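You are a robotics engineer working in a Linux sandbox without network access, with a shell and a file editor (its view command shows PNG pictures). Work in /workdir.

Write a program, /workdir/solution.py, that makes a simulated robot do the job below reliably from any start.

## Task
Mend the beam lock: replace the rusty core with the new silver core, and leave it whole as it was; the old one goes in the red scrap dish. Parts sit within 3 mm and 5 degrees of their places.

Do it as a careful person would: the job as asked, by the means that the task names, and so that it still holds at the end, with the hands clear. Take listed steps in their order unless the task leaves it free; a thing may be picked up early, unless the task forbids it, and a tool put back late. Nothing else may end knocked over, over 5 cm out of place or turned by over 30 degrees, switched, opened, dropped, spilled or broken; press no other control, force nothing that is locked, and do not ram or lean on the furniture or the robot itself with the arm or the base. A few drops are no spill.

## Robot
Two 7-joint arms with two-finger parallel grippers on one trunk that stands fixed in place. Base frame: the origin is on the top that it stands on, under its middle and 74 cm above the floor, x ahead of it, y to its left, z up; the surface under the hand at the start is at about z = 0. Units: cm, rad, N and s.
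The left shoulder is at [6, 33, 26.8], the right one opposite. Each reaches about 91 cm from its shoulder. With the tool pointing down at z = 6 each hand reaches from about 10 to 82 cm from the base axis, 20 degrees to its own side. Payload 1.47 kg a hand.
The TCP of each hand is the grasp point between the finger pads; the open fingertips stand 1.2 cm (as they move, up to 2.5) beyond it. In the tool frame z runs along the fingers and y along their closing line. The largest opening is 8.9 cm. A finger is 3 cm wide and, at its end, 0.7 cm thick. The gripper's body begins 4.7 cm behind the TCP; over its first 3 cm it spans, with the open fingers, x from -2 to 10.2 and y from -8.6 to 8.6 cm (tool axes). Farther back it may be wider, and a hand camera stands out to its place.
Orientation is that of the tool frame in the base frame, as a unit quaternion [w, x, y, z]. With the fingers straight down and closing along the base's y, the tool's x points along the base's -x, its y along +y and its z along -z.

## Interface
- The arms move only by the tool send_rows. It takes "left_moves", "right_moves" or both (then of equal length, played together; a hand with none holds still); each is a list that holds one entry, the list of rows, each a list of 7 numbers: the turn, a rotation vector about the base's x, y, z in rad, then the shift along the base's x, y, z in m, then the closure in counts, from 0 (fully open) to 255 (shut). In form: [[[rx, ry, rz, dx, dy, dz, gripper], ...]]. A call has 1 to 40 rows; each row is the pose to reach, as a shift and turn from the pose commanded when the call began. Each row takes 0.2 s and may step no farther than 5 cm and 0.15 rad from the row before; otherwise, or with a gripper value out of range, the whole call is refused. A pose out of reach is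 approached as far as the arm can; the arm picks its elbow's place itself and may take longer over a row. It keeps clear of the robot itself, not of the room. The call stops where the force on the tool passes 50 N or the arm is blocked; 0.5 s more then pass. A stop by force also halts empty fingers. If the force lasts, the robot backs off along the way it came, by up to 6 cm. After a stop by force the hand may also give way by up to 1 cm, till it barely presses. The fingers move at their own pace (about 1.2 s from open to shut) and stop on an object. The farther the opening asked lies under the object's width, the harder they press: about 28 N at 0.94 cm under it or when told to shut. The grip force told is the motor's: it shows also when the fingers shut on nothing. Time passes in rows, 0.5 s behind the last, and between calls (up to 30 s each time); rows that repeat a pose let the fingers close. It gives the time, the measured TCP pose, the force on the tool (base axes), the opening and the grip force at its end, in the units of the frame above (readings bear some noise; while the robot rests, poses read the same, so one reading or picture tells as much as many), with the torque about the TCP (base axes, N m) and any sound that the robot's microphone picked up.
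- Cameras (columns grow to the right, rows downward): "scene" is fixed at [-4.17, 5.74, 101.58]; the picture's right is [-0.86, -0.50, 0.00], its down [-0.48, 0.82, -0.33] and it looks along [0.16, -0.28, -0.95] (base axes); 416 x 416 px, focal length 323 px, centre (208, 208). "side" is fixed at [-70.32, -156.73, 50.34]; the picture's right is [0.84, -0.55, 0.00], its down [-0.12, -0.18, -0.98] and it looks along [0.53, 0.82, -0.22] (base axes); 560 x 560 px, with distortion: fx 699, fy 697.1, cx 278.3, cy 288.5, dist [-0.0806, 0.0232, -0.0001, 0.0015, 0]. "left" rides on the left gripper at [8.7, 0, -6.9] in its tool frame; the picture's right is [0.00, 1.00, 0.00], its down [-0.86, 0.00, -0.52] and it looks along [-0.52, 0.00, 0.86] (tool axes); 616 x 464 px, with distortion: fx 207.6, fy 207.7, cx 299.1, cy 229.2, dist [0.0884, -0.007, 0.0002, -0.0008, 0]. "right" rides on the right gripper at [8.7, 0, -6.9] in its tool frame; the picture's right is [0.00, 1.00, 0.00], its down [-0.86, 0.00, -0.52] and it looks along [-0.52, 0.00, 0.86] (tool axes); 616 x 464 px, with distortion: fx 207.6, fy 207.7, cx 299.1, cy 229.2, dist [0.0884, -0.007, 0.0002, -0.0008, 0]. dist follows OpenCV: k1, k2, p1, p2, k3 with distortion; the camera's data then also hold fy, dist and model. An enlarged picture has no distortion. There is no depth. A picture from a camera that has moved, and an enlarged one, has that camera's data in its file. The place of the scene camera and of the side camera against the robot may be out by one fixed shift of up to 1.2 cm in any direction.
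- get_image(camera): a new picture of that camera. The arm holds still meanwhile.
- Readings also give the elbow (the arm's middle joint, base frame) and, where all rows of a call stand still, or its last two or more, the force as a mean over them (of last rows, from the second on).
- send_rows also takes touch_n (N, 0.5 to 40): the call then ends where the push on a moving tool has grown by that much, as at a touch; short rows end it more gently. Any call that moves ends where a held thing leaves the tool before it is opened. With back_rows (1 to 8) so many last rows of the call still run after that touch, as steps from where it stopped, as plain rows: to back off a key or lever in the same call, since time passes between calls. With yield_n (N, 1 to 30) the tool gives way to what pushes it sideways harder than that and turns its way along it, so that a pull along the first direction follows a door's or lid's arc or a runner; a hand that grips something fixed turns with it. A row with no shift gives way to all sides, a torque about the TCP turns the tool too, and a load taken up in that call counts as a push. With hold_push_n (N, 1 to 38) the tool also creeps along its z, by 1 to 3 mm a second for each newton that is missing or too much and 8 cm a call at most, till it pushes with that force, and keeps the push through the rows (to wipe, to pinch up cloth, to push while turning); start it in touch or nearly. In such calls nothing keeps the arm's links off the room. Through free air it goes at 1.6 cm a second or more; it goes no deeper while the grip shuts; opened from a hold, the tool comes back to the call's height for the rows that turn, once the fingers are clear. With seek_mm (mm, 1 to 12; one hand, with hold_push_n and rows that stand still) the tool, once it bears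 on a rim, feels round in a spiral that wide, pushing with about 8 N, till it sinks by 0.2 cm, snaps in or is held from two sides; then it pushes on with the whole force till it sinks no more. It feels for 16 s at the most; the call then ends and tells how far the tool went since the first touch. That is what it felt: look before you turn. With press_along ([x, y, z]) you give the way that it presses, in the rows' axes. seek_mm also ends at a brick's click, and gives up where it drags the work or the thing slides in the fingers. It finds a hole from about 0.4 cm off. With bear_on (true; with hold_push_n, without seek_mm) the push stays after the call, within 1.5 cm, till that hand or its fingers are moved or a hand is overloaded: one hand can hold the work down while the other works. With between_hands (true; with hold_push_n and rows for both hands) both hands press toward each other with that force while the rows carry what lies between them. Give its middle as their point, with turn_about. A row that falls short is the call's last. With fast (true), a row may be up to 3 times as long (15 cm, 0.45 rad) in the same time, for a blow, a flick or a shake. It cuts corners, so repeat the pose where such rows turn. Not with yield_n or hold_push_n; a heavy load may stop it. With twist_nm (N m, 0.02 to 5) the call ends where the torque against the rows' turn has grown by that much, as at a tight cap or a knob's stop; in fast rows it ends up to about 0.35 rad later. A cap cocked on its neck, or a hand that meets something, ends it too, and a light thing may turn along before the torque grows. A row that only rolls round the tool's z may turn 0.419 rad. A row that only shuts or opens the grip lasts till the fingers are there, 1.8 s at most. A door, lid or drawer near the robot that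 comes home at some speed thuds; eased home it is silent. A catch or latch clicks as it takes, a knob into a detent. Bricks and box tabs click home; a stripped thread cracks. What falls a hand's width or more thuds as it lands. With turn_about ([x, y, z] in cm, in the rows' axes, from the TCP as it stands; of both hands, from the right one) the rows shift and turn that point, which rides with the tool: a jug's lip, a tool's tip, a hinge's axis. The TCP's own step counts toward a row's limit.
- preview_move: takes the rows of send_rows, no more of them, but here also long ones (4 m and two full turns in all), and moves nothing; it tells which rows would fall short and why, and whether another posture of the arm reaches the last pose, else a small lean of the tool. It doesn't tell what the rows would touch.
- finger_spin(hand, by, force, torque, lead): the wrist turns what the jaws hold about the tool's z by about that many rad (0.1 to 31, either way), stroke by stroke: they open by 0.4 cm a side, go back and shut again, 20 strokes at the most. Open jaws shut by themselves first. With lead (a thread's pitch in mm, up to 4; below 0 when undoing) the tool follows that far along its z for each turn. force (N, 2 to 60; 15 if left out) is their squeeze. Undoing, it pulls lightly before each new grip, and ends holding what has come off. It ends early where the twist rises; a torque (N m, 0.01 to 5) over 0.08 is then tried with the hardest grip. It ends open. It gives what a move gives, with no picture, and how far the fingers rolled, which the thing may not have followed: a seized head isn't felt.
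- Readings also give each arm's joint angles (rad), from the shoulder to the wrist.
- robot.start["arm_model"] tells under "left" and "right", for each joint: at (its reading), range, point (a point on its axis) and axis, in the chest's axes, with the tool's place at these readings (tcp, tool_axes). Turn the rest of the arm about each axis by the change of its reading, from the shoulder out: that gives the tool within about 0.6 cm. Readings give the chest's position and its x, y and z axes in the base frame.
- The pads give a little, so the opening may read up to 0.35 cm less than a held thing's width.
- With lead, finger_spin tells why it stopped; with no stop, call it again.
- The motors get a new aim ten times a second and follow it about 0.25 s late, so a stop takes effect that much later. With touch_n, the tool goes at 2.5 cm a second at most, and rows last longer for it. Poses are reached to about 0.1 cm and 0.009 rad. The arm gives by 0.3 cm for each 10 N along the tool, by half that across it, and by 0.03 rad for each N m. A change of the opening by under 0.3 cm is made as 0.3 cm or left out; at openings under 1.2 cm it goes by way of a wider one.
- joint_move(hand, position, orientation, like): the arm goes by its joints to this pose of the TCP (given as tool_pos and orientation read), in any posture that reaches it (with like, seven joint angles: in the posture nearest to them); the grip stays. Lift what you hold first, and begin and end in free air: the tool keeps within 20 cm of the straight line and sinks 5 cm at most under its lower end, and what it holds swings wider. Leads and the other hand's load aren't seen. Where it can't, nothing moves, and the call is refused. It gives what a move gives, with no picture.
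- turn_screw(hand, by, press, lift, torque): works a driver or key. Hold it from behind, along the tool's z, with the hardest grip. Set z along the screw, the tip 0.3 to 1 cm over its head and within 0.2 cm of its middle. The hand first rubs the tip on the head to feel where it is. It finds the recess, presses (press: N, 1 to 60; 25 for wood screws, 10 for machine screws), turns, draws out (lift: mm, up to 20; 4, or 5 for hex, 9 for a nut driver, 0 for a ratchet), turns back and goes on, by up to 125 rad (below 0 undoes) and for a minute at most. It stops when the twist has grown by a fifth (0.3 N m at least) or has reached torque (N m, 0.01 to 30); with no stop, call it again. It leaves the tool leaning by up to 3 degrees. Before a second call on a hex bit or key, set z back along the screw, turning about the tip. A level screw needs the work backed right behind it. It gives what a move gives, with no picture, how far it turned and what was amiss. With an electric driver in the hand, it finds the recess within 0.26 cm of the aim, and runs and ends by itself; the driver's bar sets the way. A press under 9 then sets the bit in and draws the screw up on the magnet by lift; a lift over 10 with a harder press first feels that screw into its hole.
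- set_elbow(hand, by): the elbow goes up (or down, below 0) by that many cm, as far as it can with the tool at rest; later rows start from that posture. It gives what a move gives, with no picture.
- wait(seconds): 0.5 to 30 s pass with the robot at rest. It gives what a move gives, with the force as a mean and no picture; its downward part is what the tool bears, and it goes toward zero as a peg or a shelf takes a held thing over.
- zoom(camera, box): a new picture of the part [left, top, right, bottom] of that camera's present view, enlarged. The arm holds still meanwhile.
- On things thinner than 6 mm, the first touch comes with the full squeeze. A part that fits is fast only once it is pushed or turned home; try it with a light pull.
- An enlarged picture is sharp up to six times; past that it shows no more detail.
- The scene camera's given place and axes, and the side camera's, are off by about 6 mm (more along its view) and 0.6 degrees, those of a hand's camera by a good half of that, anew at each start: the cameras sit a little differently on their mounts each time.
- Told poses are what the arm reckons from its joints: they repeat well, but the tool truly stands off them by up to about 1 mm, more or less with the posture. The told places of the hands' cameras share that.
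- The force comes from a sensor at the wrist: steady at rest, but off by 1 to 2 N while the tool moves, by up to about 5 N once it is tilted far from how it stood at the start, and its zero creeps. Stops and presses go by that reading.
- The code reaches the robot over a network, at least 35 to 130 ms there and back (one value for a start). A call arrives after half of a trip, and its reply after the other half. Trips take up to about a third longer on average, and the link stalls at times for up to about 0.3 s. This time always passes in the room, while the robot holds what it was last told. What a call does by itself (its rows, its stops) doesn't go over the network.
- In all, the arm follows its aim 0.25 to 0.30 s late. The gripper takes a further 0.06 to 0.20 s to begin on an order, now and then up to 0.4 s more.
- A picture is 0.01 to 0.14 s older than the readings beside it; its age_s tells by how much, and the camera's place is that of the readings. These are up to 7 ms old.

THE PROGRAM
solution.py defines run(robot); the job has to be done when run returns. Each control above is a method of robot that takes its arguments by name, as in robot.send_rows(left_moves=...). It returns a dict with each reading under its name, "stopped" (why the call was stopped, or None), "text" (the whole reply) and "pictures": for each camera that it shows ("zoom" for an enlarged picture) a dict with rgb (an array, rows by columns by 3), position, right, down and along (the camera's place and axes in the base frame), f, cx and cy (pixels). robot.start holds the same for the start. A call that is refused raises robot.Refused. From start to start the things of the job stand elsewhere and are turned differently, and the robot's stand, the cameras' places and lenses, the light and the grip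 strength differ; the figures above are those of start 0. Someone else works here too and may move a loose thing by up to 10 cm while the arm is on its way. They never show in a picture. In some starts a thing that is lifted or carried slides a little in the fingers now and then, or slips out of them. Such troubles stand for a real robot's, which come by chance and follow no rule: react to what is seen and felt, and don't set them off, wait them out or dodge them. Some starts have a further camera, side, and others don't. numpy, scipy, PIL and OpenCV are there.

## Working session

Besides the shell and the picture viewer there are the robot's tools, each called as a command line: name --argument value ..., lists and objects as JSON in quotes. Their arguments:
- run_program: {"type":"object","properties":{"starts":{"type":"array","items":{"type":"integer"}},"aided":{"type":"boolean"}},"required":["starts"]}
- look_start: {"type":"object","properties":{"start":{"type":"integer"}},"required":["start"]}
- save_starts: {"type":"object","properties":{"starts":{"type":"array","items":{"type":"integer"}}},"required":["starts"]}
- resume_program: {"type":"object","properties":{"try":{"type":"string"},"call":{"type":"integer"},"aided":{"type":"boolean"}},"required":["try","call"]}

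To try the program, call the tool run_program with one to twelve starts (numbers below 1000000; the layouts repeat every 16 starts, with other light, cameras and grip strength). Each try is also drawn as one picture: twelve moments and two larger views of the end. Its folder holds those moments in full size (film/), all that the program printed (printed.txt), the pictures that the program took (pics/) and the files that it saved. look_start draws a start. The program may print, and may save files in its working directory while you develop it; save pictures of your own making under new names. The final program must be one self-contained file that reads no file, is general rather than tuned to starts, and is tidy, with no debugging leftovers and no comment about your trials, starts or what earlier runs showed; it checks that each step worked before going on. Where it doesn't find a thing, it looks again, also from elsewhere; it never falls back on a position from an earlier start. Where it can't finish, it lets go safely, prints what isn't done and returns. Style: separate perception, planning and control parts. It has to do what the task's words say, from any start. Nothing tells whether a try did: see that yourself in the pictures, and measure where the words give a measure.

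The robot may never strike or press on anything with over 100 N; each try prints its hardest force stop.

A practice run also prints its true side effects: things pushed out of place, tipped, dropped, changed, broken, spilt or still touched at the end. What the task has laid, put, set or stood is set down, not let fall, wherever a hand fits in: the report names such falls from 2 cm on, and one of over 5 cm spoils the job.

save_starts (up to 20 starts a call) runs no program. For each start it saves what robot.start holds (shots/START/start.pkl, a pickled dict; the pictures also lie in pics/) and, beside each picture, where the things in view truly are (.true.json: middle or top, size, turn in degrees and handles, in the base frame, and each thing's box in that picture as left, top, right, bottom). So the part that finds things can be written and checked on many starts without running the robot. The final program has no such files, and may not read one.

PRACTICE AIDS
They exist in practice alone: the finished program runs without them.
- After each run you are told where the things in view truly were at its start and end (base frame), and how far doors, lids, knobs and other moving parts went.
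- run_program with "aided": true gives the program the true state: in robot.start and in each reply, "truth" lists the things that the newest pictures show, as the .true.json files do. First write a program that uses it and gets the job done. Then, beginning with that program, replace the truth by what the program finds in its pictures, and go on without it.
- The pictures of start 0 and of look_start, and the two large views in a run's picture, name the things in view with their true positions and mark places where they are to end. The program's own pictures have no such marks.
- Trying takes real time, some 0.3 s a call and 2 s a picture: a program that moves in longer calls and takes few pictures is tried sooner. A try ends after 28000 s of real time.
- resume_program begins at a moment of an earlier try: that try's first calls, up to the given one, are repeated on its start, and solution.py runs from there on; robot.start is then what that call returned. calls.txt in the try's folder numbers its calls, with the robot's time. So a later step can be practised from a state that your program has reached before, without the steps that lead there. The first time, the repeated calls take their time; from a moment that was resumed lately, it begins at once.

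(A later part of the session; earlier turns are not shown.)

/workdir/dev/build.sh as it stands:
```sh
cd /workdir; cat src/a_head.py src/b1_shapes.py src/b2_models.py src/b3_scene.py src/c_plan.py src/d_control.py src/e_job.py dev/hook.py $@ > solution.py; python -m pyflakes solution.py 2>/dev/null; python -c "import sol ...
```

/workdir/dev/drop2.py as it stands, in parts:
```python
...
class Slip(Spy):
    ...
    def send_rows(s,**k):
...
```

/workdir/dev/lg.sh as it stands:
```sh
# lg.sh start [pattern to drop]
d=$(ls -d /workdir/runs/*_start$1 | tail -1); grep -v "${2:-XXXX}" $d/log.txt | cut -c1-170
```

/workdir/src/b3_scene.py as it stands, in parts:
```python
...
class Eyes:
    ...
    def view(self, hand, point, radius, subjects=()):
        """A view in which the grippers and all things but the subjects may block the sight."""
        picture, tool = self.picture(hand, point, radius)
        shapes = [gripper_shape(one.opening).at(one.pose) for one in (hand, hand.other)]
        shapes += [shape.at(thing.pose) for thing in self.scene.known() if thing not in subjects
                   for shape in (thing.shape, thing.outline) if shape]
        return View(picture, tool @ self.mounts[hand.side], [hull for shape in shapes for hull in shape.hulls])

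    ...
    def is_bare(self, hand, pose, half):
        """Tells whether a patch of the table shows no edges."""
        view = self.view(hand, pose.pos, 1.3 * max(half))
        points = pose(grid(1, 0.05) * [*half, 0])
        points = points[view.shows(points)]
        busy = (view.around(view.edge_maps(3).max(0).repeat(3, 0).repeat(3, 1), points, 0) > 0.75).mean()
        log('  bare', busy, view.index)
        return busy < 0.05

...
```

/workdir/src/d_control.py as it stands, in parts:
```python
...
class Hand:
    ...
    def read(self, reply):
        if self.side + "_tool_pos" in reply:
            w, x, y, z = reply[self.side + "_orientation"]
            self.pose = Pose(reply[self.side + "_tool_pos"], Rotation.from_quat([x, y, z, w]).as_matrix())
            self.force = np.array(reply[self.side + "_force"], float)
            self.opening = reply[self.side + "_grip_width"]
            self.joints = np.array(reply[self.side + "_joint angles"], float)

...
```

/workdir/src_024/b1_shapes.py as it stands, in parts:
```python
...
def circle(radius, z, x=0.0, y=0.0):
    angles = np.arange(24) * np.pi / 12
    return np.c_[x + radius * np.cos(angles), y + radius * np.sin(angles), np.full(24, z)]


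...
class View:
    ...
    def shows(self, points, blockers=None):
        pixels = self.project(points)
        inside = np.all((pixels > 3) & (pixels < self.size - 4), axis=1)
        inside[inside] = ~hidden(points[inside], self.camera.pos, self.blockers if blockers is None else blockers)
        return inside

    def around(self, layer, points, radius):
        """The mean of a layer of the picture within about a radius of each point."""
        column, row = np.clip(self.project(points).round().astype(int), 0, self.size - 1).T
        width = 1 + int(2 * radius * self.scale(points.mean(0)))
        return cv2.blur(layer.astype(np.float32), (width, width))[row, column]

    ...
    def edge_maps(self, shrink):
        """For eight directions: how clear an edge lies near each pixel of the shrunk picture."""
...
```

View /workdir/dev/m.png

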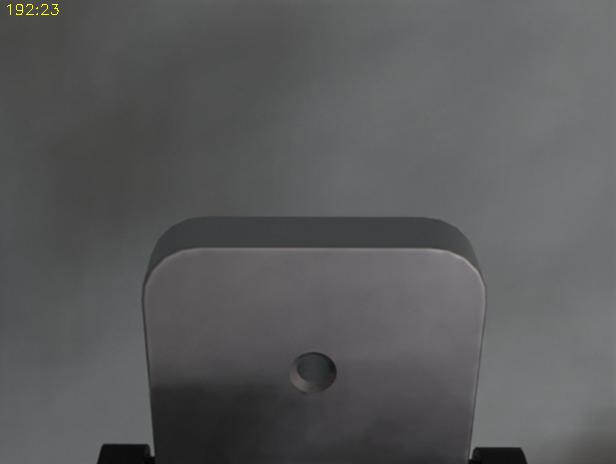

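```bash
cd /workdir; python - <<'E'
def sub(f,a,b,n=1):
    s=open(f).read(); assert s.count(a)>=1,(f,a); open(f,'w').write(s.replace(a,b) if n==0 else s.replace(a,b,n))
f='src/b3_scene.py'
sub(f,"""        points = points[view.shows(points)]
        busy = (view.around(view.edge_maps(3).max(0).repeat(3, 0).repeat(3, 1), points, 0) > 0.75).mean()
""","""        in_sight = np.all([view.shows(points + aside) for aside in circle(0.8, 0)[::6]], 0)
        edges = view.around(view.edge_maps(3).max(0).repeat(3, 0).repeat(3, 1), points, 0) > 0.75
        busy = (edges & in_sight).sum() / max(in_sight.sum(), 1)
""")
E
sh dev/lg.sh 207 'glided\|touch\|discover\|STOP\|letters\|worth' | cut -c1-130 | sed -n '76,120p'; sh dev/build.sh dev/drop2.py
```

```text
   press [-0.3  2.1 18.8] 0.87 
   press [0.5 1.1 6.9] 0.73 
   press [-0.3  1.6 20.3] 0.6 snap
   [47] locate l beam lock 0.8 err [-0.05 -0.11] yaw 0.4 tilt 0.0/0
   [48] seat l plate 0.84 err [-0.09 -0.12  0.09] yaw 0.4 tilt 0.9/0
  seated 0.09 0.02 snap
fit the ring pin
   by joints left None [ 0.83 -0.56  0.3   2.71  0.19  0.98 -1.93] [ 1.88  0.66 -2.34  2.79 -2.56 -0.93  0.76] 0.8
   [49] locate l stand 0.88 err [0.08 0.03] yaw -0.0 tilt 0.0/0
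   [50] seat l ring pin 0.76 err [0.13 0.03 0.05] yaw 0.3 tilt 3.4/3
   closing [-0.   -0.02 -0.02] None
  pulled ring pin left [ 0.8 -0.2  0.1] 
   [51] hold l ring pin 0.8 err [0.09 0.17 0.06] yaw 0.1 tilt 3.7/2
   by joints left ring pin [ 1.81  0.71 -2.31  2.8  -2.51 -0.97  0.68] [ 1.04 -0.47  0.03  2.61 -0.01  1.06 -0.26] 0.84
   [52] locate l beam lock 0.79 err [-0.03 -0.11] yaw 0.2 tilt 0.0/0
   [53] hold l ring pin 0.77 err [-0.01  0.12 -0.05] yaw -0.2 tilt 0.4/2
   press [-0.5  2.   5.3] 2.94 
  insert ring pin [0. 0.] 2.14 
   [54] hold l ring pin 0.76 err [ 0.08 -0.04  0.08] yaw 0.4 tilt 0.7/2
   press [-0.9  2.4  6. ] 1.56 
  insert ring pin [0. 0.] 0.77 
   press [-1.3 -0.2  5.8] 0.85 snap
   [55] locate l beam lock 0.79 err [-0.03 -0.09] yaw 0.3 tilt 0.0/0
   [56] seat l ring pin 0.87 err [-0.01 -0.05 -0.02] yaw 0.5 tilt 0.2/0
  seated 0.03 0.01 snap
fit the key
   [57] locate l key 0.67 err [ 0.04 -0.06  0.05] yaw 0.3 tilt 90.5/90
  pick left [-0.09  2.24  0.8 ] -1.0 0.68 Hold.END
   closing [-0.01 -0.05 -0.09] stopped in row 9 (left hand): the force on the tool changed by as much as was asked; the commanded 
   by joints right None [ 2.24  0.41 -2.3   1.75  0.08  1.55  2.45] [ 1.23 -1.   -0.75  2.96  0.03  0.52  0.58] 0.79
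   [58] offer r key 0.59 err [ 0.01 -0.02  0.02] yaw -0.2 tilt 44.9/44
  both [0.4 0.8 0.2] [ 0.2 -0.6 -0.2]
   [59] hold r key 0.52 err [-0.11 -0.01 -0.04] yaw 0.0 tilt 44.6/45
   [60] locate r beam lock 0.68 err [ 0.   -0.09] yaw 0.3 tilt 0.0/0
   [61] hold r key 0.44 err [ 0.04  0.09 -0.18] yaw 0.1 tilt 0.6/1
   press [-0.6  0.3  4.1] 0.67 snap
  insert key [0. 0.] -0.13 snap
   press [-0.2  4.6 -1.5] 0.57 snap
   [62] locate r beam lock 0.65 err [ 0.02 -0.1 ] yaw 0.2 tilt 0.0/0
   [63] seat r key 0.68 err [ 0.02 -0.02 -0.03] yaw -0.0 tilt 0.9/0
  seated 0.03 0.02 snap
take the hands away
   jm None [-0.6   0.01  0.59 -0.    0.01  0.   -0.01]
```

run_program --starts '[193,196,194,195,197,198]' --aided true

```text
start 193: the program ran to its end; ended at 419 s after 301 calls; force stops 0; side effects: none; picture: runs/028_start193/film.png
truly, at the start (base frame, cm): carrier beam middle [20.5, 17.7, 4.2], turned -96.0 degrees; new silver core middle [25.8, 54.3, 0.9], turned -13.0 degrees; retaining plate middle [20.5, 17.7, 8.1], turned -96.0 degrees; ring pin middle [23.3, 17.4, 8.5], turned -96.0 degrees; blue key middle [20.5, 17.7, 8.8], turned -96.0 degrees; rusty core middle [20.5, 17.7, 6.9], turned -96.0 degrees; scrap dish top [12.8, -15.1, 0.4], turned -87.0 degrees; beam lock leaflet middle [41.9, 21.6, 13.3], turned -83.0 degrees; core stand middle [19.8, 46.5, 1.2], turned -88.0 degrees
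truly, at the end (base frame, cm): carrier beam middle [16.4, 19.7, 4.2], turned -109.0 degrees; new silver core middle [25.8, 54.3, 0.9], turned -13.0 degrees; retaining plate middle [30.1, -8.4, 0.4], turned -96.0 degrees; ring pin middle [22.8, 43.3, 3.2], turned -91.0 degrees; blue key middle [30.3, 25.0, 0.3], turned -172.0 degrees; rusty core middle [16.1, -29.2, 1.6], turned -40.0 degrees; scrap dish top [12.8, -15.1, 0.4], turned -87.0 degrees; beam lock leaflet middle [41.9, 21.6, 13.3], turned -83.0 degrees; green t-shirt middle [31.3, -44.7, 4.1], its own corners (two of the hem, then the upper outer ends) [[44.4, -44.8, 0.3], [29.7, -47.1, 0.2], [41.0, -34.2, 0.1], [39.8, -51.4, 0.1]], the middle of its top edge [18.3, -42.1, 0.8], 13% lying open
Stopped because the right arm finds no way to [ 16. -29.   4.]. Not done: put the rusty core in the scrap dish; fit the new core; fit the plate; fit the ring pin; fit the key; take the hands away.
  TROUBLE the key left the fingers
  TROUBLE the key left the fingers
  TROUBLE the ring pin left the fingers
  TROUBLE the plate left the fingers
  TROUBLE the rusty core left the fingers
  TROUBLE the right arm finds no way to [ 16. -29.   4.]
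  TROUBLE the right arm finds no way to [ 16. -29.   4.]
  TROUBLE the right arm finds no way to [ 16. -29.   4.]
  TROUBLE the right arm finds no way to [ 16. -29.   4.]
  TROUBLE the right arm finds no way to [ 16. -29.   4.]
  TROUBLE the right arm finds no way to [ 16. -29.   4.]
 cpu 87

start 196: the program ran to its end; ended at 384 s after 265 calls; force stops 0; side effects: none; picture: runs/028_start196/film.png
truly, at the start (base frame, cm): carrier beam middle [13.6, -2.7, 4.2], turned -84.0 degrees; new silver core middle [24.5, 26.8, 1.8], turned -15.0 degrees; retaining plate middle [13.6, -2.7, 8.1], turned -84.0 degrees; ring pin middle [16.4, -2.5, 8.5], turned -84.0 degrees; blue key middle [13.6, -2.7, 8.8], turned -84.0 degrees; scrap dish top [18.8, -36.3, 0.4], turned -77.0 degrees; beam lock leaflet middle [43.6, -1.8, 13.3], turned -75.0 degrees; core stand middle [20.9, 28.7, 1.2], turned -95.0 degrees
truly, at the end (base frame, cm): carrier beam middle [13.6, -2.7, 4.2], turned -84.0 degrees; new silver core middle [24.5, 26.9, 1.8], turned -15.0 degrees; retaining plate middle [27.9, -12.8, 0.4], turned -84.0 degrees; ring pin middle [23.5, 25.1, 3.2], turned 85.0 degrees; blue key middle [18.6, 25.5, 3.5], turned 86.0 degrees; rusty core middle [14.0, -14.7, 6.5], turned -116.0 degrees; scrap dish top [18.8, -36.3, 0.4], turned -77.0 degrees
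Stopped because the fingers find no room at the rusty core. Not done: put the rusty core in the scrap dish; fit the new core; fit the plate; fit the ring pin; fit the key; take the hands away.
  TROUBLE the key left the fingers
  TROUBLE the plate left the fingers
  TROUBLE the rusty core left the fingers
  TROUBLE the rusty core left the fingers
  TROUBLE the fingers find no room at the rusty core
  TROUBLE the fingers find no room at the rusty core
  TROUBLE the fingers find no room at the rusty core
  TROUBLE the fingers find no room at the rusty core
  TROUBLE the fingers find no room at the rusty core
 cpu 64

start 194: the program ran to its end; ended at 690 s after 503 calls; force stops 0; side effects: none; picture: runs/028_start194/film.png
truly, at the start (base frame, cm): carrier beam middle [21.2, -21.9, 4.2], turned -89.0 degrees; new silver core middle [20.0, 16.1, 0.8], turned 22.0 degrees; retaining plate middle [21.2, -21.9, 8.1], turned -89.0 degrees; ring pin middle [24.0, -21.8, 8.5], turned -89.0 degrees; blue key middle [21.2, -21.9, 8.8], turned -89.0 degrees; scrap dish top [18.3, -55.3, 0.4], turned -96.0 degrees; beam lock leaflet middle [44.5, -24.3, 13.3], turned -94.0 degrees; red scrap dish middle [18.3, -55.3, 1.5], turned -96.0 degrees; core stand middle [18.6, 7.4, 1.2], turned -81.0 degrees
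truly, at the end (base frame, cm): carrier beam middle [21.2, -21.8, 4.2], turned -89.0 degrees; new silver core middle [21.2, -21.8, 6.9], turned 91.0 degrees; retaining plate middle [21.2, -21.8, 8.1], turned -90.0 degrees; ring pin middle [24.0, -21.8, 8.7], turned -87.0 degrees; blue key middle [21.2, -21.8, 9.0], turned -90.0 degrees; rusty core middle [20.6, -54.3, 1.3], turned -157.0 degrees; scrap dish top [18.3, -55.3, 0.4], turned -96.0 degrees; beam lock leaflet middle [44.5, -24.3, 13.3], turned -94.0 degrees
The new core is in the lock, the lock is whole again, and the rusty core is in the scrap dish.
  TROUBLE the rusty core left the fingers
 cpu 63

start 195: the program ran to its end; ended at 681 s after 469 calls; force stops 0; side effects: none; picture: runs/028_start195/film.png
truly, at the start (base frame, cm): carrier beam middle [23.5, -13.8, 4.2], turned -81.0 degrees; new silver core middle [26.4, 28.1, 0.9], turned -83.0 degrees; retaining plate middle [23.5, -13.8, 8.1], turned -81.0 degrees; ring pin middle [26.3, -13.4, 8.5], turned -81.0 degrees; blue key middle [23.5, -13.8, 8.8], turned -81.0 degrees; rusty core middle [23.5, -13.8, 6.9], turned -81.0 degrees; scrap dish top [17.3, -47.2, 0.4], turned -112.0 degrees; beam lock leaflet middle [43.8, -11.5, 13.3], turned -88.0 degrees; green t-shirt middle [31.3, -74.7, 4.1], its own corners (two of the hem, then the upper outer ends) [[44.4, -74.8, 0.3], [29.7, -77.1, 0.2], [41.0, -64.2, 0.1], [39.8, -81.4, 0.1]], the middle of its top edge [18.3, -72.1, 0.8], 13% lying open; red scrap dish middle [17.3, -47.2, 1.5], turned -112.0 degrees; core stand middle [20.5, 18.2, 1.2], turned -114.0 degrees
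truly, at the end (base frame, cm): carrier beam middle [23.5, -13.7, 4.2], turned -81.0 degrees; new silver core middle [23.5, -13.7, 6.9], turned -82.0 degrees; retaining plate middle [23.5, -13.7, 8.1], turned -81.0 degrees; ring pin middle [24.5, 12.5, 0.4], turned 166.0 degrees; blue key middle [32.0, 3.5, 0.3], turned 172.0 degrees; rusty core middle [17.3, -47.3, 2.0], turned 152.0 degrees; scrap dish top [17.3, -47.2, 0.4], turned -112.0 degrees; beam lock leaflet middle [43.8, -11.5, 13.3], turned -88.0 degrees
Stopped because the fingers missed the ring pin. Not done: fit the ring pin; fit the key; take the hands away.
  TROUBLE the key left the fingers
  TROUBLE the rusty core left the fingers
  TROUBLE the ring pin left the fingers
  TROUBLE the fingers missed the ring pin
  TROUBLE the fingers missed the ring pin
  TROUBLE the fingers missed the ring pin
  TROUBLE the fingers missed the ring pin
  TROUBLE the fingers missed the ring pin
  TROUBLE the fingers missed the ring pin
 cpu 68

start 197: the program ran to its end; ended at 741 s after 531 calls; force stops 0; side effects: none; picture: runs/028_start197/film.png
truly, at the start (base frame, cm): carrier beam middle [20.7, 15.1, 4.2], turned -97.0 degrees; new silver core middle [24.1, 49.7, 0.8], turned 11.0 degrees; retaining plate middle [20.7, 15.1, 8.1], turned -97.0 degrees; ring pin middle [23.5, 14.7, 8.5], turned -97.0 degrees; blue key middle [20.7, 15.1, 8.8], turned -97.0 degrees; rusty core middle [20.7, 15.1, 6.9], turned -97.0 degrees; scrap dish top [21.5, -17.4, 0.4], turned -59.0 degrees; beam lock leaflet middle [44.9, 20.6, 13.3], turned -91.0 degrees; core stand middle [17.6, 49.3, 1.2], turned -95.0 degrees; red scrap dish middle [21.5, -17.4, 1.5], turned -59.0 degrees
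truly, at the end (base frame, cm): carrier beam middle [20.7, 15.1, 4.2], turned -97.0 degrees; new silver core middle [20.7, 15.1, 6.9], turned -97.0 degrees; retaining plate middle [20.7, 15.1, 8.1], turned -97.0 degrees; ring pin middle [23.5, 14.7, 8.6], turned -97.0 degrees; blue key middle [20.7, 15.1, 8.8], turned -97.0 degrees; rusty core middle [21.6, -17.3, 2.0], turned -156.0 degrees; scrap dish top [21.5, -17.4, 0.4], turned -59.0 degrees; beam lock leaflet middle [44.9, 20.6, 13.3], turned -91.0 degrees; green t-shirt middle [31.3, -44.7, 4.1], its own corners (two of the hem, then the upper outer ends) [[44.4, -44.8, 0.3], [29.7, -47.1, 0.2], [41.0, -34.2, 0.1], [39.8, -51.4, 0.1]], the middle of its top edge [18.3, -42.1, 0.8], 13% lying open
The new core is in the lock, the lock is whole again, and the rusty core is in the scrap dish.
  TROUBLE the new core left the fingers
 cpu 81

start 198: the program ran to its end; ended at 479 s after 323 calls; force stops 0; side effects: none; picture: runs/028_start198/film.png
truly, at the start (base frame, cm): carrier beam middle [14.5, -4.4, 4.2], turned -96.0 degrees; new silver core middle [28.3, 28.3, 0.8], turned -41.0 degrees; retaining plate middle [14.5, -4.4, 8.1], turned -96.0 degrees; blue key middle [14.5, -4.4, 8.8], turned -96.0 degrees; scrap dish top [18.4, -35.0, 0.4], turned -100.0 degrees; beam lock leaflet middle [42.6, -7.1, 13.3], turned -93.0 degrees; core stand middle [21.4, 27.9, 1.2], turned -99.0 degrees
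truly, at the end (base frame, cm): carrier beam middle [14.5, -4.4, 4.2], turned -96.0 degrees; new silver core middle [28.3, 28.3, 0.8], turned -41.0 degrees; retaining plate middle [26.0, -12.4, 0.4], turned 173.0 degrees; blue key middle [19.0, 25.1, 3.5], turned -100.0 degrees; rusty core middle [19.9, -33.2, 2.0], turned 164.0 degrees; scrap dish top [18.4, -35.0, 0.4], turned -100.0 degrees; beam lock leaflet middle [42.6, -7.1, 13.3], turned -93.0 degrees
truly, parts that move: brown carton left bottom flap turns from 90 (shut) to 0 (open) degrees: 0 at the start, 0 to 0 on the way, 0 at the end; brown carton front bottom flap turns from 90 (shut) to 0 (open) degrees: 0 at the start, 0 to 0 on the way, 0 at the end; brown carton left wall turns from 90 (shut) to 0 (open) degrees: 2 at the start, 2 to 2 on the way, 2 at the end; brown carton back bottom flap turns from 90 (shut) to 0 (open) degrees: 0 at the start, 0 to 0 on the way, 0 at the end; brown carton right bottom flap turns from 90 (shut) to 0 (open) degrees: -0 at the start, -0 to -0 on the way, -0 at the end; brown carton back wall turns from 90 (shut) to 0 (open) degrees: 178 at the start, 178 to 178 on the way, 178 at the end
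Stopped because the left arm finds no way to [ 20. -33.  17.]. Not done: put the rusty core in the scrap dish; fit the new core; fit the plate; fit the ring pin; fit the key; take the hands away.
  TROUBLE the ring pin left the fingers
  TROUBLE the plate left the fingers
  TROUBLE the plate left the fingers
  TROUBLE the plate left the fingers
  TROUBLE the left arm finds no way to [ 19. -35.   5.]
  TROUBLE the left arm finds no way to [ 20. -33.  17.]
  TROUBLE the left arm finds no way to [ 20. -33.  17.]
  TROUBLE the left arm finds no way to [ 20. -33.  17.]
  TROUBLE the left arm finds no way to [ 20. -33.  17.]
  TROUBLE the left arm finds no way to [ 20. -33.  17.]
  TROUBLE the left arm finds no way to [ 20. -33.  17.]
 cpu 72
```

```bash
cd /workdir; F='glided\|touch\|discover\|STOP\|letters'; sh dev/lg.sh 193 "$F" | cut -c1-170 | tail -32; echo ======; sh dev/lg.sh 196 "$F" | cut -c1-170 | tail -32
```

```text
   [32] locate l beam lock 0.85 err [-0.   -0.02] yaw 0.2 tilt 0.0/0
   closing [0.04 0.01 0.01] None
  pulled plate left [ 0.   0.1 -0.9] 
  bare 0.0 33
  set down plate [-0.01 -0.06  0.36]
put the rusty core in the scrap dish
   worth -1.0 0.8
   by joints right None [ 2.31  0.38 -2.34  1.75  0.04  1.55 -2.79] [ 1.72  1.03 -1.08  1.07 -2.28 -1.46 -2.21] 0.8
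   [36] locate r beam lock 0.76 err [0.06 0.01] yaw -0.0 tilt 0.0/0
   closing [-0.04  0.01 -0.05] None
  pulled rusty core right [ 0.5  1.5 -0.7] pop
   rows stopped in row 8 (right hand): the held thing left the tool; the commanded pose is now the measured one []
  TROUBLE the rusty core left the fingers
   by joints left None [ 2.86  0.96 -1.86  2.32  0.94  1.35 -1.05] [ 1.63 -0.18 -0.37  2.4  -0.08  0.91 -1.75] 0.84
   [44] resolve l rusty core 0.34 err [-7.78 19.22  0.39] yaw 37.2 tilt 16.0/180
   [45] resolve l rusty core 0.34 err [-7.78 19.22  0.39] yaw 37.2 tilt 16.0/180
   [52] resolve l rusty core 0.36 err [ 7.22 72.33  1.09] yaw 17.6 tilt 51.3/180
   [53] resolve l rusty core 0.36 err [ 7.22 72.33  1.09] yaw 17.6 tilt 51.3/180
   [54] resolve l rusty core 0.34 err [-0.14 79.99  0.92] yaw -46.4 tilt 109.5/180
   [55] resolve l rusty core 0.34 err [-0.14 79.99  0.92] yaw -46.4 tilt 109.5/180
   no posture 0.27
  TROUBLE the right arm finds no way to [ 16. -29.   4.]
   no posture 0.27
  TROUBLE the right arm finds no way to [ 16. -29.   4.]
   no posture 0.27
  TROUBLE the right arm finds no way to [ 16. -29.   4.]
   no posture 0.27
  TROUBLE the right arm finds no way to [ 16. -29.   4.]
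   no posture 0.27
  TROUBLE the right arm finds no way to [ 16. -29.   4.]
   no posture 0.27
  TROUBLE the right arm finds no way to [ 16. -29.   4.]
======
   rows left the tool []
  TROUBLE the plate left the fingers
   [32] locate l beam lock 0.44 err [ 0.03 -0.02] yaw -0.2 tilt 0.0/0
   [33] seat l plate 0.92 err [0.06 0.06 0.07] yaw -0.2 tilt 0.3/0
   [34] locate l beam lock 0.84 err [0.05 0.  ] yaw -0.2 tilt 0.0/0
   closing [ 0.01 -0.02  0.04] None
  pulled plate left [ 0.  -0.1 -1. ] 
  bare 0.0 35
  set down plate [-0.03 -0.02  0.  ]
put the rusty core in the scrap dish
   by joints right None [ 2.38  0.36 -2.39  1.75  0.01  1.55  0.07] [ 2.62  0.64 -1.7   2.24 -2.42 -1.12  0.42] 0.83
   [38] locate r beam lock 0.78 err [-0.04 -0.07] yaw -0.3 tilt 0.0/0
   closing [0.01 0.01 0.03] None
  pulled rusty core right [ 0.3 -1.4 -0.2] pop
DROP rusty core [13.54, -2.78, 16.31]
   rows left the tool []
  TROUBLE the rusty core left the fingers
   [39] locate r beam lock 0.74 err [-0.03 -0.07] yaw -0.2 tilt 0.0/0
   [40] seat r rusty core 0.8 err [-0.09  0.01  0.13] yaw -0.5 tilt 0.3/0
   [41] locate r beam lock 0.77 err [-0.03 -0.04] yaw -0.3 tilt 0.0/0
   closing [0.03 0.03 0.06] None
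  pulled rusty core right [ 0.1  0.2 -0.7] 
   rows stopped in row 14 (right hand): the held thing left the tool; the commanded pose is now the measured one []
  TROUBLE the rusty core left the fingers
   by joints left None [ 2.3   0.39 -2.33  1.75  0.05  1.55 -2.39] [ 2.14  0.16 -0.82  1.81  0.12  1.22 -1.85] 0.82
   [45] resolve l rusty core 0.62 err [ 0.03 -0.08 -0.12] yaw 73.2 tilt 52.8/52
   [46] resolve l rusty core 0.62 err [ 0.03 -0.08 -0.12] yaw 73.2 tilt 52.8/52
  TROUBLE the fingers find no room at the rusty core
  TROUBLE the fingers find no room at the rusty core
  TROUBLE the fingers find no room at the rusty core
  TROUBLE the fingers find no room at the rusty core
  TROUBLE the fingers find no room at the rusty core
```

```bash
cd /workdir; F='glided\|touch\|discover\|STOP\|letters'; sh dev/lg.sh 194 "$F" | cut -c1-150 | tail -32; echo ======; sh dev/lg.sh 195 "$F" | cut -c1-150 | tail -42 | head -22;  echo ======; sh dev/lg.sh 198 "$F" | cut -c1-170 | tail -52 | head -40
```

```text
  insert ring pin [0.14 0.  ] 2.3 
   press [0.5 0.7 5.3] 3.1 
  insert ring pin [-0.14  0.  ] 2.3 
   press [-0.4  1.4  6.1] 3.09 
  insert ring pin [0.28 0.  ] 2.31 
   press [-0.1  1.1  5.6] 3.12 
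  insert ring pin [-0.28  0.  ] 2.32 
   press [-1.1  2.2  6.3] 3.1 
  insert ring pin [0.07 0.14] 2.31 
   press [-0.3  0.3  5.9] 1.7 
  insert ring pin [-0.07 -0.14] 0.9 
   press [ 0.4 -0.5  8.9] 0.87 snap
   [54] locate l beam lock 0.73 err [ 0.03 -0.04] yaw -0.5 tilt 0.0/0
   [55] seat l ring pin 0.86 err [ 0.03 -0.03 -0.05] yaw 0.1 tilt 0.9/1
  seated 0.08 0.05 snap
fit the key
   by joints left None [ 1.52  0.41 -0.32  1.66  0.14  1.09  2.79] [ 1.37 -0.38 -0.16  2.73 -0.08  0.79 -0.14] 0.84
   [56] locate l stand 0.87 err [-0.01 -0.05] yaw -0.3 tilt 0.0/0
   [57] seat l key 0.66 err [-0.04  0.02  0.13] yaw -0.3 tilt 5.3/5
   closing [-0.01  0.03  0.03] None
  pulled key left [-0.4  0.1 -0.5] 
   [58] hold l key 0.58 err [ 0.04 -0.01  0.08] yaw 0.3 tilt 1.2/0
   by joints left key [ 1.31 -0.38 -0.1   2.73 -0.05  0.79 -0.16] [ 1.3   0.38  0.01  1.67 -0.02  1.11 -0.26] 0.84
   [59] locate l beam lock 0.69 err [ 0.02 -0.08] yaw -0.3 tilt 0.0/0
   [60] hold l key 0.59 err [ 0.04 -0.06  0.07] yaw 0.8 tilt 0.2/1
   press [ 0.3 -1.   2.8] 1.0 snap
  insert key [0. 0.] 0.25 snap
   press [ 1.2 -2.  -2.2] 0.95 snap
   [61] locate l beam lock 0.66 err [ 0.04 -0.05] yaw -0.4 tilt 0.0/0
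   [62] seat l key 0.58 err [ 0.04 -0.1   0.14] yaw 0.2 tilt 1.7/1
  seated 0.3 0.03 snap
take the hands away
======
fit the ring pin
   by joints right None [ 2.28  0.4  -2.33  1.75  0.06  1.55 -0.25] [ 1.66  0.24 -0.43  2.08  0.13  0.84 -0.  ] 0.84
   [48] locate r stand 0.89 err [ 0.12 -0.03] yaw -0.6 tilt 0.0/0
   [49] seat r ring pin 0.91 err [ 0.1  -0.03  0.08] yaw -0.4 tilt 5.3/5
   closing [-0.01  0.02  0.03] None
  pulled ring pin right [-0.3  0.2 -0.1] 
   [50] hold r ring pin 0.82 err [ 0.06 -0.09  0.11] yaw -0.8 tilt 4.6/4
DROP ring pin [22.91, 7.22, 18.37]
   rows left the tool []
  TROUBLE the ring pin left the fingers
   worth 0.21 0.8
   by joints left None [ 2.3   0.39 -2.34  1.75  0.05  1.55 -1.79] [ 0.84 -0.36 -0.14  2.84 -0.08  0.65 -2.83] 0.8
   [53] locate l ring pin 0.83 err [ 0.05  0.02 -0.14] yaw 179.9 tilt 98.0/97
  pick left [1.72 2.74 2.97] -1.0 2.05 Hold.BODY
   closing [-0.   -0.01 -0.01] None
   grasp 0.0 1.27 2.82
  TROUBLE the fingers missed the ring pin
   [54] locate l ring pin 0.82 err [ 0.05 -0.02 -0.18] yaw 179.1 tilt 98.0/97
  pick left [2.   2.56 2.24] -1.0 2.09 Hold.BODY
   closing [ 0.03 -0.01 -0.  ] None
   grasp 0.0 1.3 2.88
  TROUBLE the fingers missed the ring pin
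======
  TROUBLE the plate left the fingers
   [28] locate l beam lock 0.39 err [ 0.28 -0.04] yaw -0.1 tilt 0.0/0
   [29] seat l plate 0.92 err [-0.03 -0.    0.13] yaw 0.6 tilt 0.6/0
   [30] locate l beam lock 0.89 err [ 0.06 -0.02] yaw -0.1 tilt 0.0/0
   closing [ 0.    0.01 -0.03] None
  pulled plate left [ 0.3  0.  -0.7] 
  bare 0.0 31
  TROUBLE the plate left the fingers
put the rusty core in the scrap dish
   worth -0.06 0.78
   worth -0.23 0.78
   by joints left None [ 2.4   0.35 -2.4   1.75  0.    1.55 -1.06] [ 0.58 -0.27  0.74  2.45  0.23  0.91  1.05] 0.78
   [34] locate l beam lock 0.73 err [ 0.07 -0.03] yaw -0.1 tilt 0.0/0
   closing [ 0.01  0.04 -0.01] None
  pulled rusty core left [ 0.3  0.6 -0.5] pop
   rows None ['left hand out of reach, approached as far as the arm can']
   by joints left rusty core [ 1.02  0.85  0.6   1.1  -0.46  1.32  1.3 ] [ 0.98  1.15  1.03  0.87 -0.9   1.48  1.41] 0.7
   refused it found no way there; nothing moved [ 1.02  0.85  0.6   1.1  -0.46  1.32  1.3 ] [ 1.01  0.88  0.66  1.05 -0.49  1.37  1.29]
   by joints left rusty core [ 1.02  0.85  0.6   1.1  -0.46  1.32  1.3 ] [-2.16 -1.15 -2.11  0.87 -0.9   1.48  1.41] 0.7
   by joints left rusty core [ 1.02  0.85  0.6   1.1  -0.46  1.32  1.3 ] [ 1.21  0.96  0.38  0.91 -0.32  1.32  1.23] 0.53
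   refused it found no way there; nothing moved [ 1.02  0.85  0.6   1.1  -0.46  1.32  1.3 ] [ 1.1   0.92  0.51  0.99 -0.38  1.31  1.25]
   by joints left rusty core [ 1.02  0.85  0.6   1.1  -0.46  1.32  1.3 ] [-1.94 -0.96 -2.76  0.91 -0.32  1.32  1.23] 0.53
   by joints left rusty core [ 1.02  0.85  0.6   1.1  -0.46  1.32  1.3 ] [ 1.46  0.94 -0.14  0.92  0.12  1.29  1.05] 0.2
   refused it found no way there; nothing moved [ 1.36  0.92  0.03  0.95 -0.01  1.3   1.11] [ 1.46  0.94 -0.14  0.92  0.12  1.29  1.05]
   refused it found no way there; nothing moved [ 1.36  0.92  0.03  0.95 -0.01  1.3   1.11] [ 1.46  0.94 -0.14  0.92  0.12  1.29  1.05]
  TROUBLE the left arm finds no way to [ 19. -35.   5.]
   [35] locate l scrap dish 0.91 err [0.15 0.  ] yaw 179.8 tilt 0.0/0
  set down rusty core [ 0.08 -0.03  0.01]
   by joints left None [ 1.19  0.85  0.31  1.06 -0.24  1.26 -0.38] [ 1.39  0.82 -0.05  1.01  0.04  1.31  1.35] 0.79
   rows None ['left hand out of reach, approached as far as the arm can']
   no posture 0.55
  TROUBLE the left arm finds no way to [ 20. -33.  17.]
   by joints left None [ 2.27  0.39 -2.32  1.75  0.06  1.55  0.12] [ 1.39  0.82 -0.05  1.02  0.04  1.31  1.35] 0.79
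   rows None ['left hand out of reach, approached as far as the arm can']
   no posture 0.56
  TROUBLE the left arm finds no way to [ 20. -33.  17.]
   by joints left None [ 2.27  0.4  -2.32  1.75  0.06  1.55  0.12] [ 1.39  0.82 -0.05  1.02  0.04  1.31  1.35] 0.79
   rows None ['left hand out of reach, approached as far as the arm can']
   no posture 0.56
  TROUBLE the left arm finds no way to [ 20. -33.  17.]
```

```bash
cd /workdir; sh dev/lg.sh 194 'glided\|touch\|discover\|STOP\|letters' | cut -c1-150 | tail -52 | head -22; grep -n "snap" runs/028_start194/replies.txt | cut -c1-60;  n=$(grep -n "snap" runs/028_start194/replies.txt | tail -1 | cut -d: -f1); sed -n "$((n-2)),$((n+4))p" runs/028_start194/replies.txt | sed 's/left_joint.*\]//; s/left_orientation=[^]]*]//' | cut -c1-330; grep -h "left the tool" runs/028_start19[368]/replies.txt | cut -c1-420
```

```text
  seated 0.06 0.01 snap
fit the ring pin
   worth 0.36 0.84
   worth 0.38 0.84
   worth 0.44 0.84
   by joints left None [ 2.4   0.35 -2.4   1.75  0.    1.55 -2.16] [ 1.08 -0.31 -0.02  2.69 -0.01  0.77 -0.35] 0.84
   [48] locate l stand 0.88 err [-0.03 -0.06] yaw -0.3 tilt 0.0/0
   [49] seat l ring pin 0.79 err [ 0.01 -0.02  0.02] yaw -0.3 tilt 1.7/1
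   closing [0.04 0.01 0.  ] None
  pulled ring pin left [ 0.9 -0.4 -0.3] 
   [50] hold l ring pin 0.63 err [ 0.13  0.02 -0.07] yaw -1.1 tilt 2.5/1
   by joints left ring pin [ 1.04 -0.31  0.02  2.69  0.01  0.77 -0.39] [ 1.6   0.43 -0.4   1.63  0.13  1.13  2.76] 0.82
   [51] locate l beam lock 0.8 err [ 0.03 -0.02] yaw -0.4 tilt 0.0/0
   [52] hold l ring pin 0.61 err [-0.13 -0.03  0.14] yaw -1.7 tilt 0.8/2
   press [-0.7  1.8  5.9] 3.1 
  insert ring pin [0. 0.] 2.29 
   [53] hold l ring pin 0.61 err [-0.13 -0.07  0.07] yaw -1.8 tilt 0.4/2
   press [-0.9  2.3  6.1] 3.12 
  insert ring pin [0. 0.] 2.32 
   press [-0.8  1.6  5.7] 3.1 
  insert ring pin [0.14 0.  ] 2.3 
   press [0.5 0.7 5.3] 3.1 
274:274 send_rows t=413.7 right_tool_pos=[21.2, -21.85, 10.3
333:333 send_rows t=485.3 right_tool_pos=[21.21, -21.99, 10.
453:453 send_rows t=625.7 left_tool_pos=[23.81, -21.88, 11.6
491:491 send_rows t=675.1 left_tool_pos=[21.17, -21.96, 11.8
489 send_rows t=673.4 left_tool_pos=[21.17, -21.93, 12.08]  left_force=[0.2, -0.2, 3.5] left_moment=[-0.14, 0.05, 0.0] left_grip_width=0.59 left_grip_force=27.0 
490 send_rows t=674.3 left_tool_pos=[21.18, -21.98, 11.91]  left_force=[0.1, 0.8, 3.8] left_moment=[-0.04, 0.06, -0.01] left_grip_width=0.59 left_grip_force=27.1 
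491 send_rows t=675.1 left_tool_pos=[21.17, -21.96, 11.89]  left_force=[0.2, -0.6, 3.5] left_moment=[-0.16, 0.05, -0.01] left_grip_width=0.59 left_grip_force=27.3  heard=snap
492 send_rows t=676.0 left_tool_pos=[21.18, -21.9, 11.94]  left_force=[1.3, -1.6, -1.4] left_moment=[-0.17, -0.03, 0.0] left_grip_width=0.59 left_grip_force=26.7 
493 send_rows t=676.8 left_tool_pos=[21.17, -21.89, 11.97]  left_force=[2.1, -0.4, -2.1] left_moment=[-0.11, -0.05, -0.01] left_grip_width=0.59 left_grip_force=27.6 
494 send_rows t=678.5 left_tool_pos=[21.17, -21.91, 12.05]  left_force=[0.1, 0.4, 0.7] left_mean force=[0.47, 0.3, 0.03] left_moment=[-0.07, 0.03, -0.01] left_grip_width=1.88 left_grip_force=0.0 
495 send_rows t=679.9 left_tool_pos=[21.17, -21.88, 15.46]  left_force=[-0.1, 0.3, 0.7] left_moment=[-0.04, 0.0, -0.01] left_grip_width=1.88 left_grip_force=0.0 
123 send_rows t=155.3 stopped=stopped in row 8 (left hand): the held thing left the tool; the commanded pose is now the measured one left_tool_pos=[24.17, 28.26, 19.12] left_orientation=[0.005, 0.724, 0.69, -0.009] left_force=[-0.2, -0.4, -0.1] left_moment=[0.04, -0.04, 0.0] left_grip_width=0.0 left_grip_force=21.3 left_joint angles=[2.154, 0.71, -2.372, 2.599, -2.608, -1.168, -2.208] left joints allow a turn about t
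210 send_rows t=283.3 stopped=stopped in row 8 (right hand): the held thing left the tool; the commanded pose is now the measured one right_tool_pos=[18.54, 9.13, 16.39] right_orientation=[-0.003, 0.898, -0.441, 0.0] right_force=[-0.6, -0.4, 0.0] right_moment=[0.05, -0.09, -0.01] right_grip_width=0.0 right_grip_force=22.3 right_joint angles=[2.066, 0.815, -1.281, 1.688, -2.323, -1.276, -1.621] right joints allow a tu
243 send_rows t=346.7 stopped=stopped in row 14 (right hand): the held thing left the tool; the commanded pose is now the measured one right_tool_pos=[15.75, -16.95, 23.61] right_orientation=[0.0, 0.552, 0.834, 0.002] right_force=[0.2, 0.5, 0.2] right_moment=[-0.08, 0.01, 0.0] right_grip_width=0.0 right_grip_force=19.9 right_joint angles=[2.627, 0.995, -2.367, 2.541, -2.506, -1.456, 1.063] right joints allow a turn a
110 send_rows t=145.1 stopped=stopped in row 4 (left hand): the held thing left the tool; the commanded pose is now the measured one left_tool_pos=[23.86, 24.08, 8.51] left_orientation=[-0.001, -0.651, 0.759, -0.001] left_force=[0.0, -0.6, -0.2] left_moment=[0.09, 0.02, 0.0] left_grip_width=0.0 left_grip_force=22.3 left_joint angles=[1.939, 0.93, -1.922, 2.8, -2.119, -1.08, 0.579] left joints allow a turn about the t
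126 send_rows t=171.2 stopped=stopped in row 4 (left hand): the held thing left the tool; the commanded pose is now the measured one left_tool_pos=[14.49, -4.43, 15.18] left_orientation=[0.002, 0.053, 0.999, 0.001] left_force=[-0.1, -0.7, -0.4] left_moment=[0.1, -0.02, 0.0] left_grip_width=0.0 left_grip_force=13.9 left_joint angles=[2.358, 0.904, -1.548, 1.993, -2.189, -1.295, 0.353] left joints allow a turn about th
165 send_rows t=220.4 stopped=stopped in row 7 (left hand): the held thing left the tool; the commanded pose is now the measured one left_tool_pos=[26.0, -12.44, 8.83] left_orientation=[-0.002, 0.745, 0.667, 0.001] left_force=[-0.1, -0.7, -0.3] left_moment=[0.11, -0.01, -0.01] left_grip_width=0.0 left_grip_force=7.9 left_joint angles=[1.669, 0.955, -0.958, 1.414, -2.34, -1.192, -1.07] left joints allow a turn about t
```

```bash
cd /workdir/dev; python lv.py 196: 45 46 195: 52 53
```

```text
(no output)
```

View /workdir/dev/m.png

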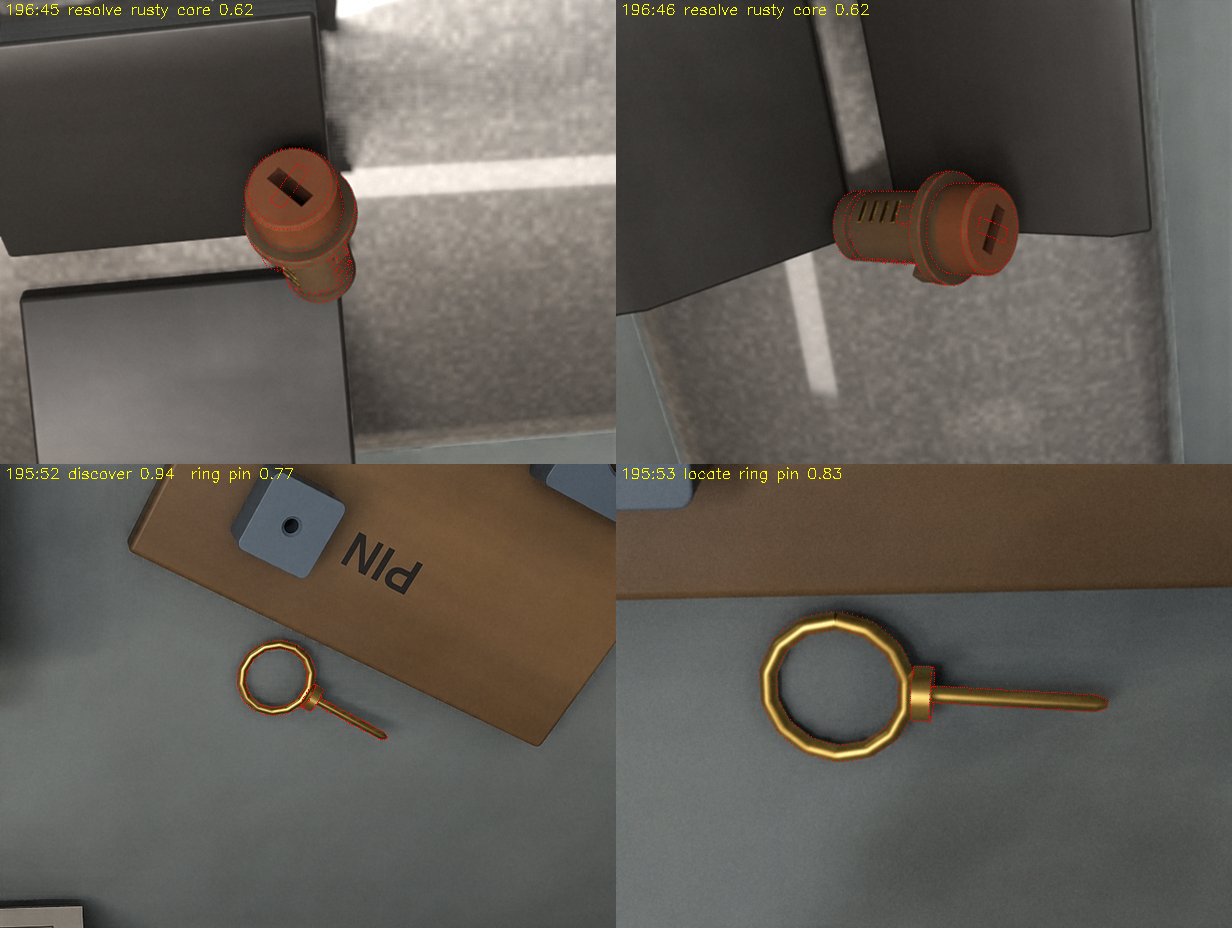

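```bash
cd /workdir; cp solution.py dev/sol_028.py; cat > solution.py <<'E'
import numpy as np
def run(robot):
    def show(r):
        print(r['left_tool_pos'],r['left_force'],r.get('heard'))
    show(robot.start)
    for k in range(6):
        show(robot.send_rows(left_moves=[[[0,0,0,0,0,-0.001,255]]*2]))
    show(robot.send_rows(left_moves=[[[0,0,0,0,0,0.006,255]]*2]))
    show(robot.send_rows(left_moves=[[[0,0,0,0,0,0.0,180]]*3]))
    show(robot.send_rows(left_moves=[[[0,0,0,0,0,0.02,180],[0,0,0,0,0,0.05,180]]]))
    r=robot.get_image(camera='left')
    for t in r['truth']: print(t['name'],t['centre'])
E
cat dev/reach2.py; head -30 dev/lv.py | cut -c1-200
```

```text
from lv import *
import json
def truths(i):
    T={}
    for f in glob.glob(f'/workdir/shots/{i}/pics/*.true.json'):
        for t in json.load(open(f))['things']: T[t['name']]=t
    for r in load(160+i): T.update(r['truth'])
    return T
def setup(i):
    T=truths(i); s=pickle.load(open(f'/workdir/shots/{i}/start.pkl','rb')); sc=Scene(); r={'truth':T}
    for t in (sc.lock,sc.stand,sc.dish): t.put(lev(r,t.name))
    sc.leaflet.put(lev(r,'leaflet')@Pose([0,-9.65,0])); room=Room(sc); room.widen(sc.lock.pose.pos,60)
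    return T,s,sc,room,Planner(s,room)
def dig(m): return '%s'%('.' if m<-0.15 else '-' if m<0 else min(9,int(m*10)))
if __name__=='__main__':
  for i in range(16):
    T,s,sc,room,P=setup(i)
    for low in (-1.65,0.0):
        for a in P.arms.values(): a.low[5]=low
        out=f'{i:2d} {low:5}'
        for n,part,sock in [('key',sc.key,sc.key.home),('sK',sc.key,sc.key.berth),('pin',sc.pin,sc.pin.home),('sP',sc.pin,sc.pin.berth),('plate',sc.plate,sc.plate.home)]:
            out+=f' |{n}'
            for side in SIDES: out+=' '+side[0]+''.join(dig(P.merit(side,approach(sock.base.pose@sock.seats[0]@g),part.width+1.5)) for g in part.grips)
        out+=' |dish'
        for side in SIDES: out+=' '+side[0]+''.join(dig(P.merit(side,approach(sc.dish.pose@Pose([0,0,5.4],spin(UP,a*np.pi/2)@DOWN)),3)) for a in range(4))
        c=T['new silver core']; out+=' |new'
        for side in SIDES: out+=' '+side[0]+''.join(dig(P.merit(side,approach(Pose([*c['centre'][:2],2.6],spin(UP,a*np.pi/2)@DOWN)),3)) for a in range(4))
        print(out,flush=True)
import sys,time,pickle,glob; sys.path.insert(0,'/workdir/dev')
for f in('a_head','b1_shapes','b2_models','b3_scene','c_plan'): exec(open(f'/workdir/src/{f}.py').read())
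np.set_printoptions(precision=2,suppress=True,linewidth=170)
def log(*a):
    if "slot" in a[0]: print(round(a[1],2),end=" ")
def note(*a): pass
NAMES={'beam lock':'carrier beam','stand':'core stand','scrap dish':'red scrap dish','leaflet':'beam lock leaflet','key':'blue key','ring pin':'ring pin','plate':'retaining plate','rusty core':'rusty 
def load(start,run=None):
    d=sorted(glob.glob(f'/workdir/runs/{"*" if run is None else "%03d"%run}_start{start}'))[-1]
    return pickle.load(open(d+'/log.pkl','rb'))
class H:
    def __init__(s,side,pose,opening,joints): s.side,s.pose,s.opening,s.joints,s.part=side,Pose(*pose),opening,joints,None
def state(r):
    """scene and hand as they were"""
    sc=Scene(); hands={k:H(k,*v) for k,v in r['hands'].items()}
    for h in hands.values(): h.other=hands[other_side(h.side)]
    by={t.name:t for t in sc.things}; by.update(hands)
    for t in sc.things:
        if t.name in r['scene']:
            p,b=r['scene'][t.name]; t.put(Pose(*p),by.get(b))
            if b in hands: hands[b].part=t
    return sc,hands[r['side']],by
def picture(r): return {'rgb':cv2.imdecode(r['png'],1),'f':r['f'],'cx':r['centre'][0],'cy':r['centre'][1]}
class Replay(Eyes):
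    """Eyes that see only logged pictures (crops of them for closer views)."""
    def __init__(s,L,i):
        s.r=L[i]; s.scene,s.hand,s.by=state(s.r); s.cam=Pose(*s.r['camera']); s.mounts={s.hand.side:s.hand.pose.inverse()@s.cam}
        s.pool=[r for r in L if r['side']==s.r['side'] and Pose(*r['camera']).gap(s.cam)[0]<0.03 and Pose(*r['camera']).gap(s.cam)[1]<0.003]; s.seen=[]
    def picture(s,hand,point,radius):
        seen=s.cam.local(point); want=min(308*seen[2]/radius,1246); best=None
```

resume_program --try "028_start194" --call 491 --aided true

```text
start 194: the program crashed; ended at 685 s after 10 calls; force stops 0; side effects: none; picture: runs/029_start194/film.png
truly, at the start (base frame, cm): carrier beam middle [21.2, -21.9, 4.2], turned -89.0 degrees; new silver core middle [20.0, 16.1, 0.8], turned 22.0 degrees; retaining plate middle [21.2, -21.9, 8.1], turned -89.0 degrees; ring pin middle [24.0, -21.8, 8.5], turned -89.0 degrees; blue key middle [21.2, -21.9, 8.8], turned -89.0 degrees; scrap dish top [18.3, -55.3, 0.4], turned -96.0 degrees; beam lock leaflet middle [44.5, -24.3, 13.3], turned -94.0 degrees; red scrap dish middle [18.3, -55.3, 1.5], turned -96.0 degrees; core stand middle [18.6, 7.4, 1.2], turned -81.0 degrees
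truly, at the end (base frame, cm): carrier beam middle [21.2, -21.8, 4.2], turned -89.0 degrees; new silver core middle [21.2, -21.8, 6.9], turned 91.0 degrees; retaining plate middle [21.2, -21.8, 8.1], turned -90.0 degrees; ring pin middle [24.0, -21.8, 8.7], turned -87.0 degrees; blue key middle [21.2, -21.9, 8.8], turned -90.0 degrees; rusty core middle [20.6, -54.3, 1.3], turned -157.0 degrees; scrap dish top [18.3, -55.3, 0.4], turned -96.0 degrees; beam lock leaflet middle [44.5, -24.3, 13.3], turned -94.0 degrees; core stand middle [18.4, 7.3, 1.2], turned -82.0 degrees; red scrap dish middle [18.3, -55.3, 1.5], turned -96.0 degrees
[21.19, -21.96, 11.9] [0.2, -0.6, 3.5] snap
[21.18, -21.96, 11.76] [-0.8, 0.6, 4.2] None
[21.18, -21.95, 11.75] [-0.2, 0.0, 5.4] None
[21.19, -21.96, 11.75] [-1.2, 2.6, 8.1] None
[21.18, -21.95, 11.75] [-0.7, 2.1, 8.9] None
[21.18, -21.95, 11.75] [-0.7, 2.9, 10.4] None
[21.18, -21.95, 11.75] [-1.2, 3.9, 12.6] None
[21.18, -21.95, 11.75] [0.2, -2.1, 2.0] None
[21.18, -21.87, 11.64] [0.0, 0.3, 0.8] None
[21.19, -21.86, 16.64] [-0.2, 0.7, 0.7] None
carrier beam [21.2, -21.8, 4.2]
new silver core [21.2, -21.8, 6.9]
retaining plate [21.2, -21.8, 8.1]
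ring pin [24.0, -21.8, 8.7]
blue key [21.2, -21.9, 8.8]
Traceback (most recent call last):
  File "solution.py", line 12, in run
    for t in r['truth']: print(t['name'],t['centre'])
                                         ~^^^^^^^^^^
KeyError: 'centre'
```

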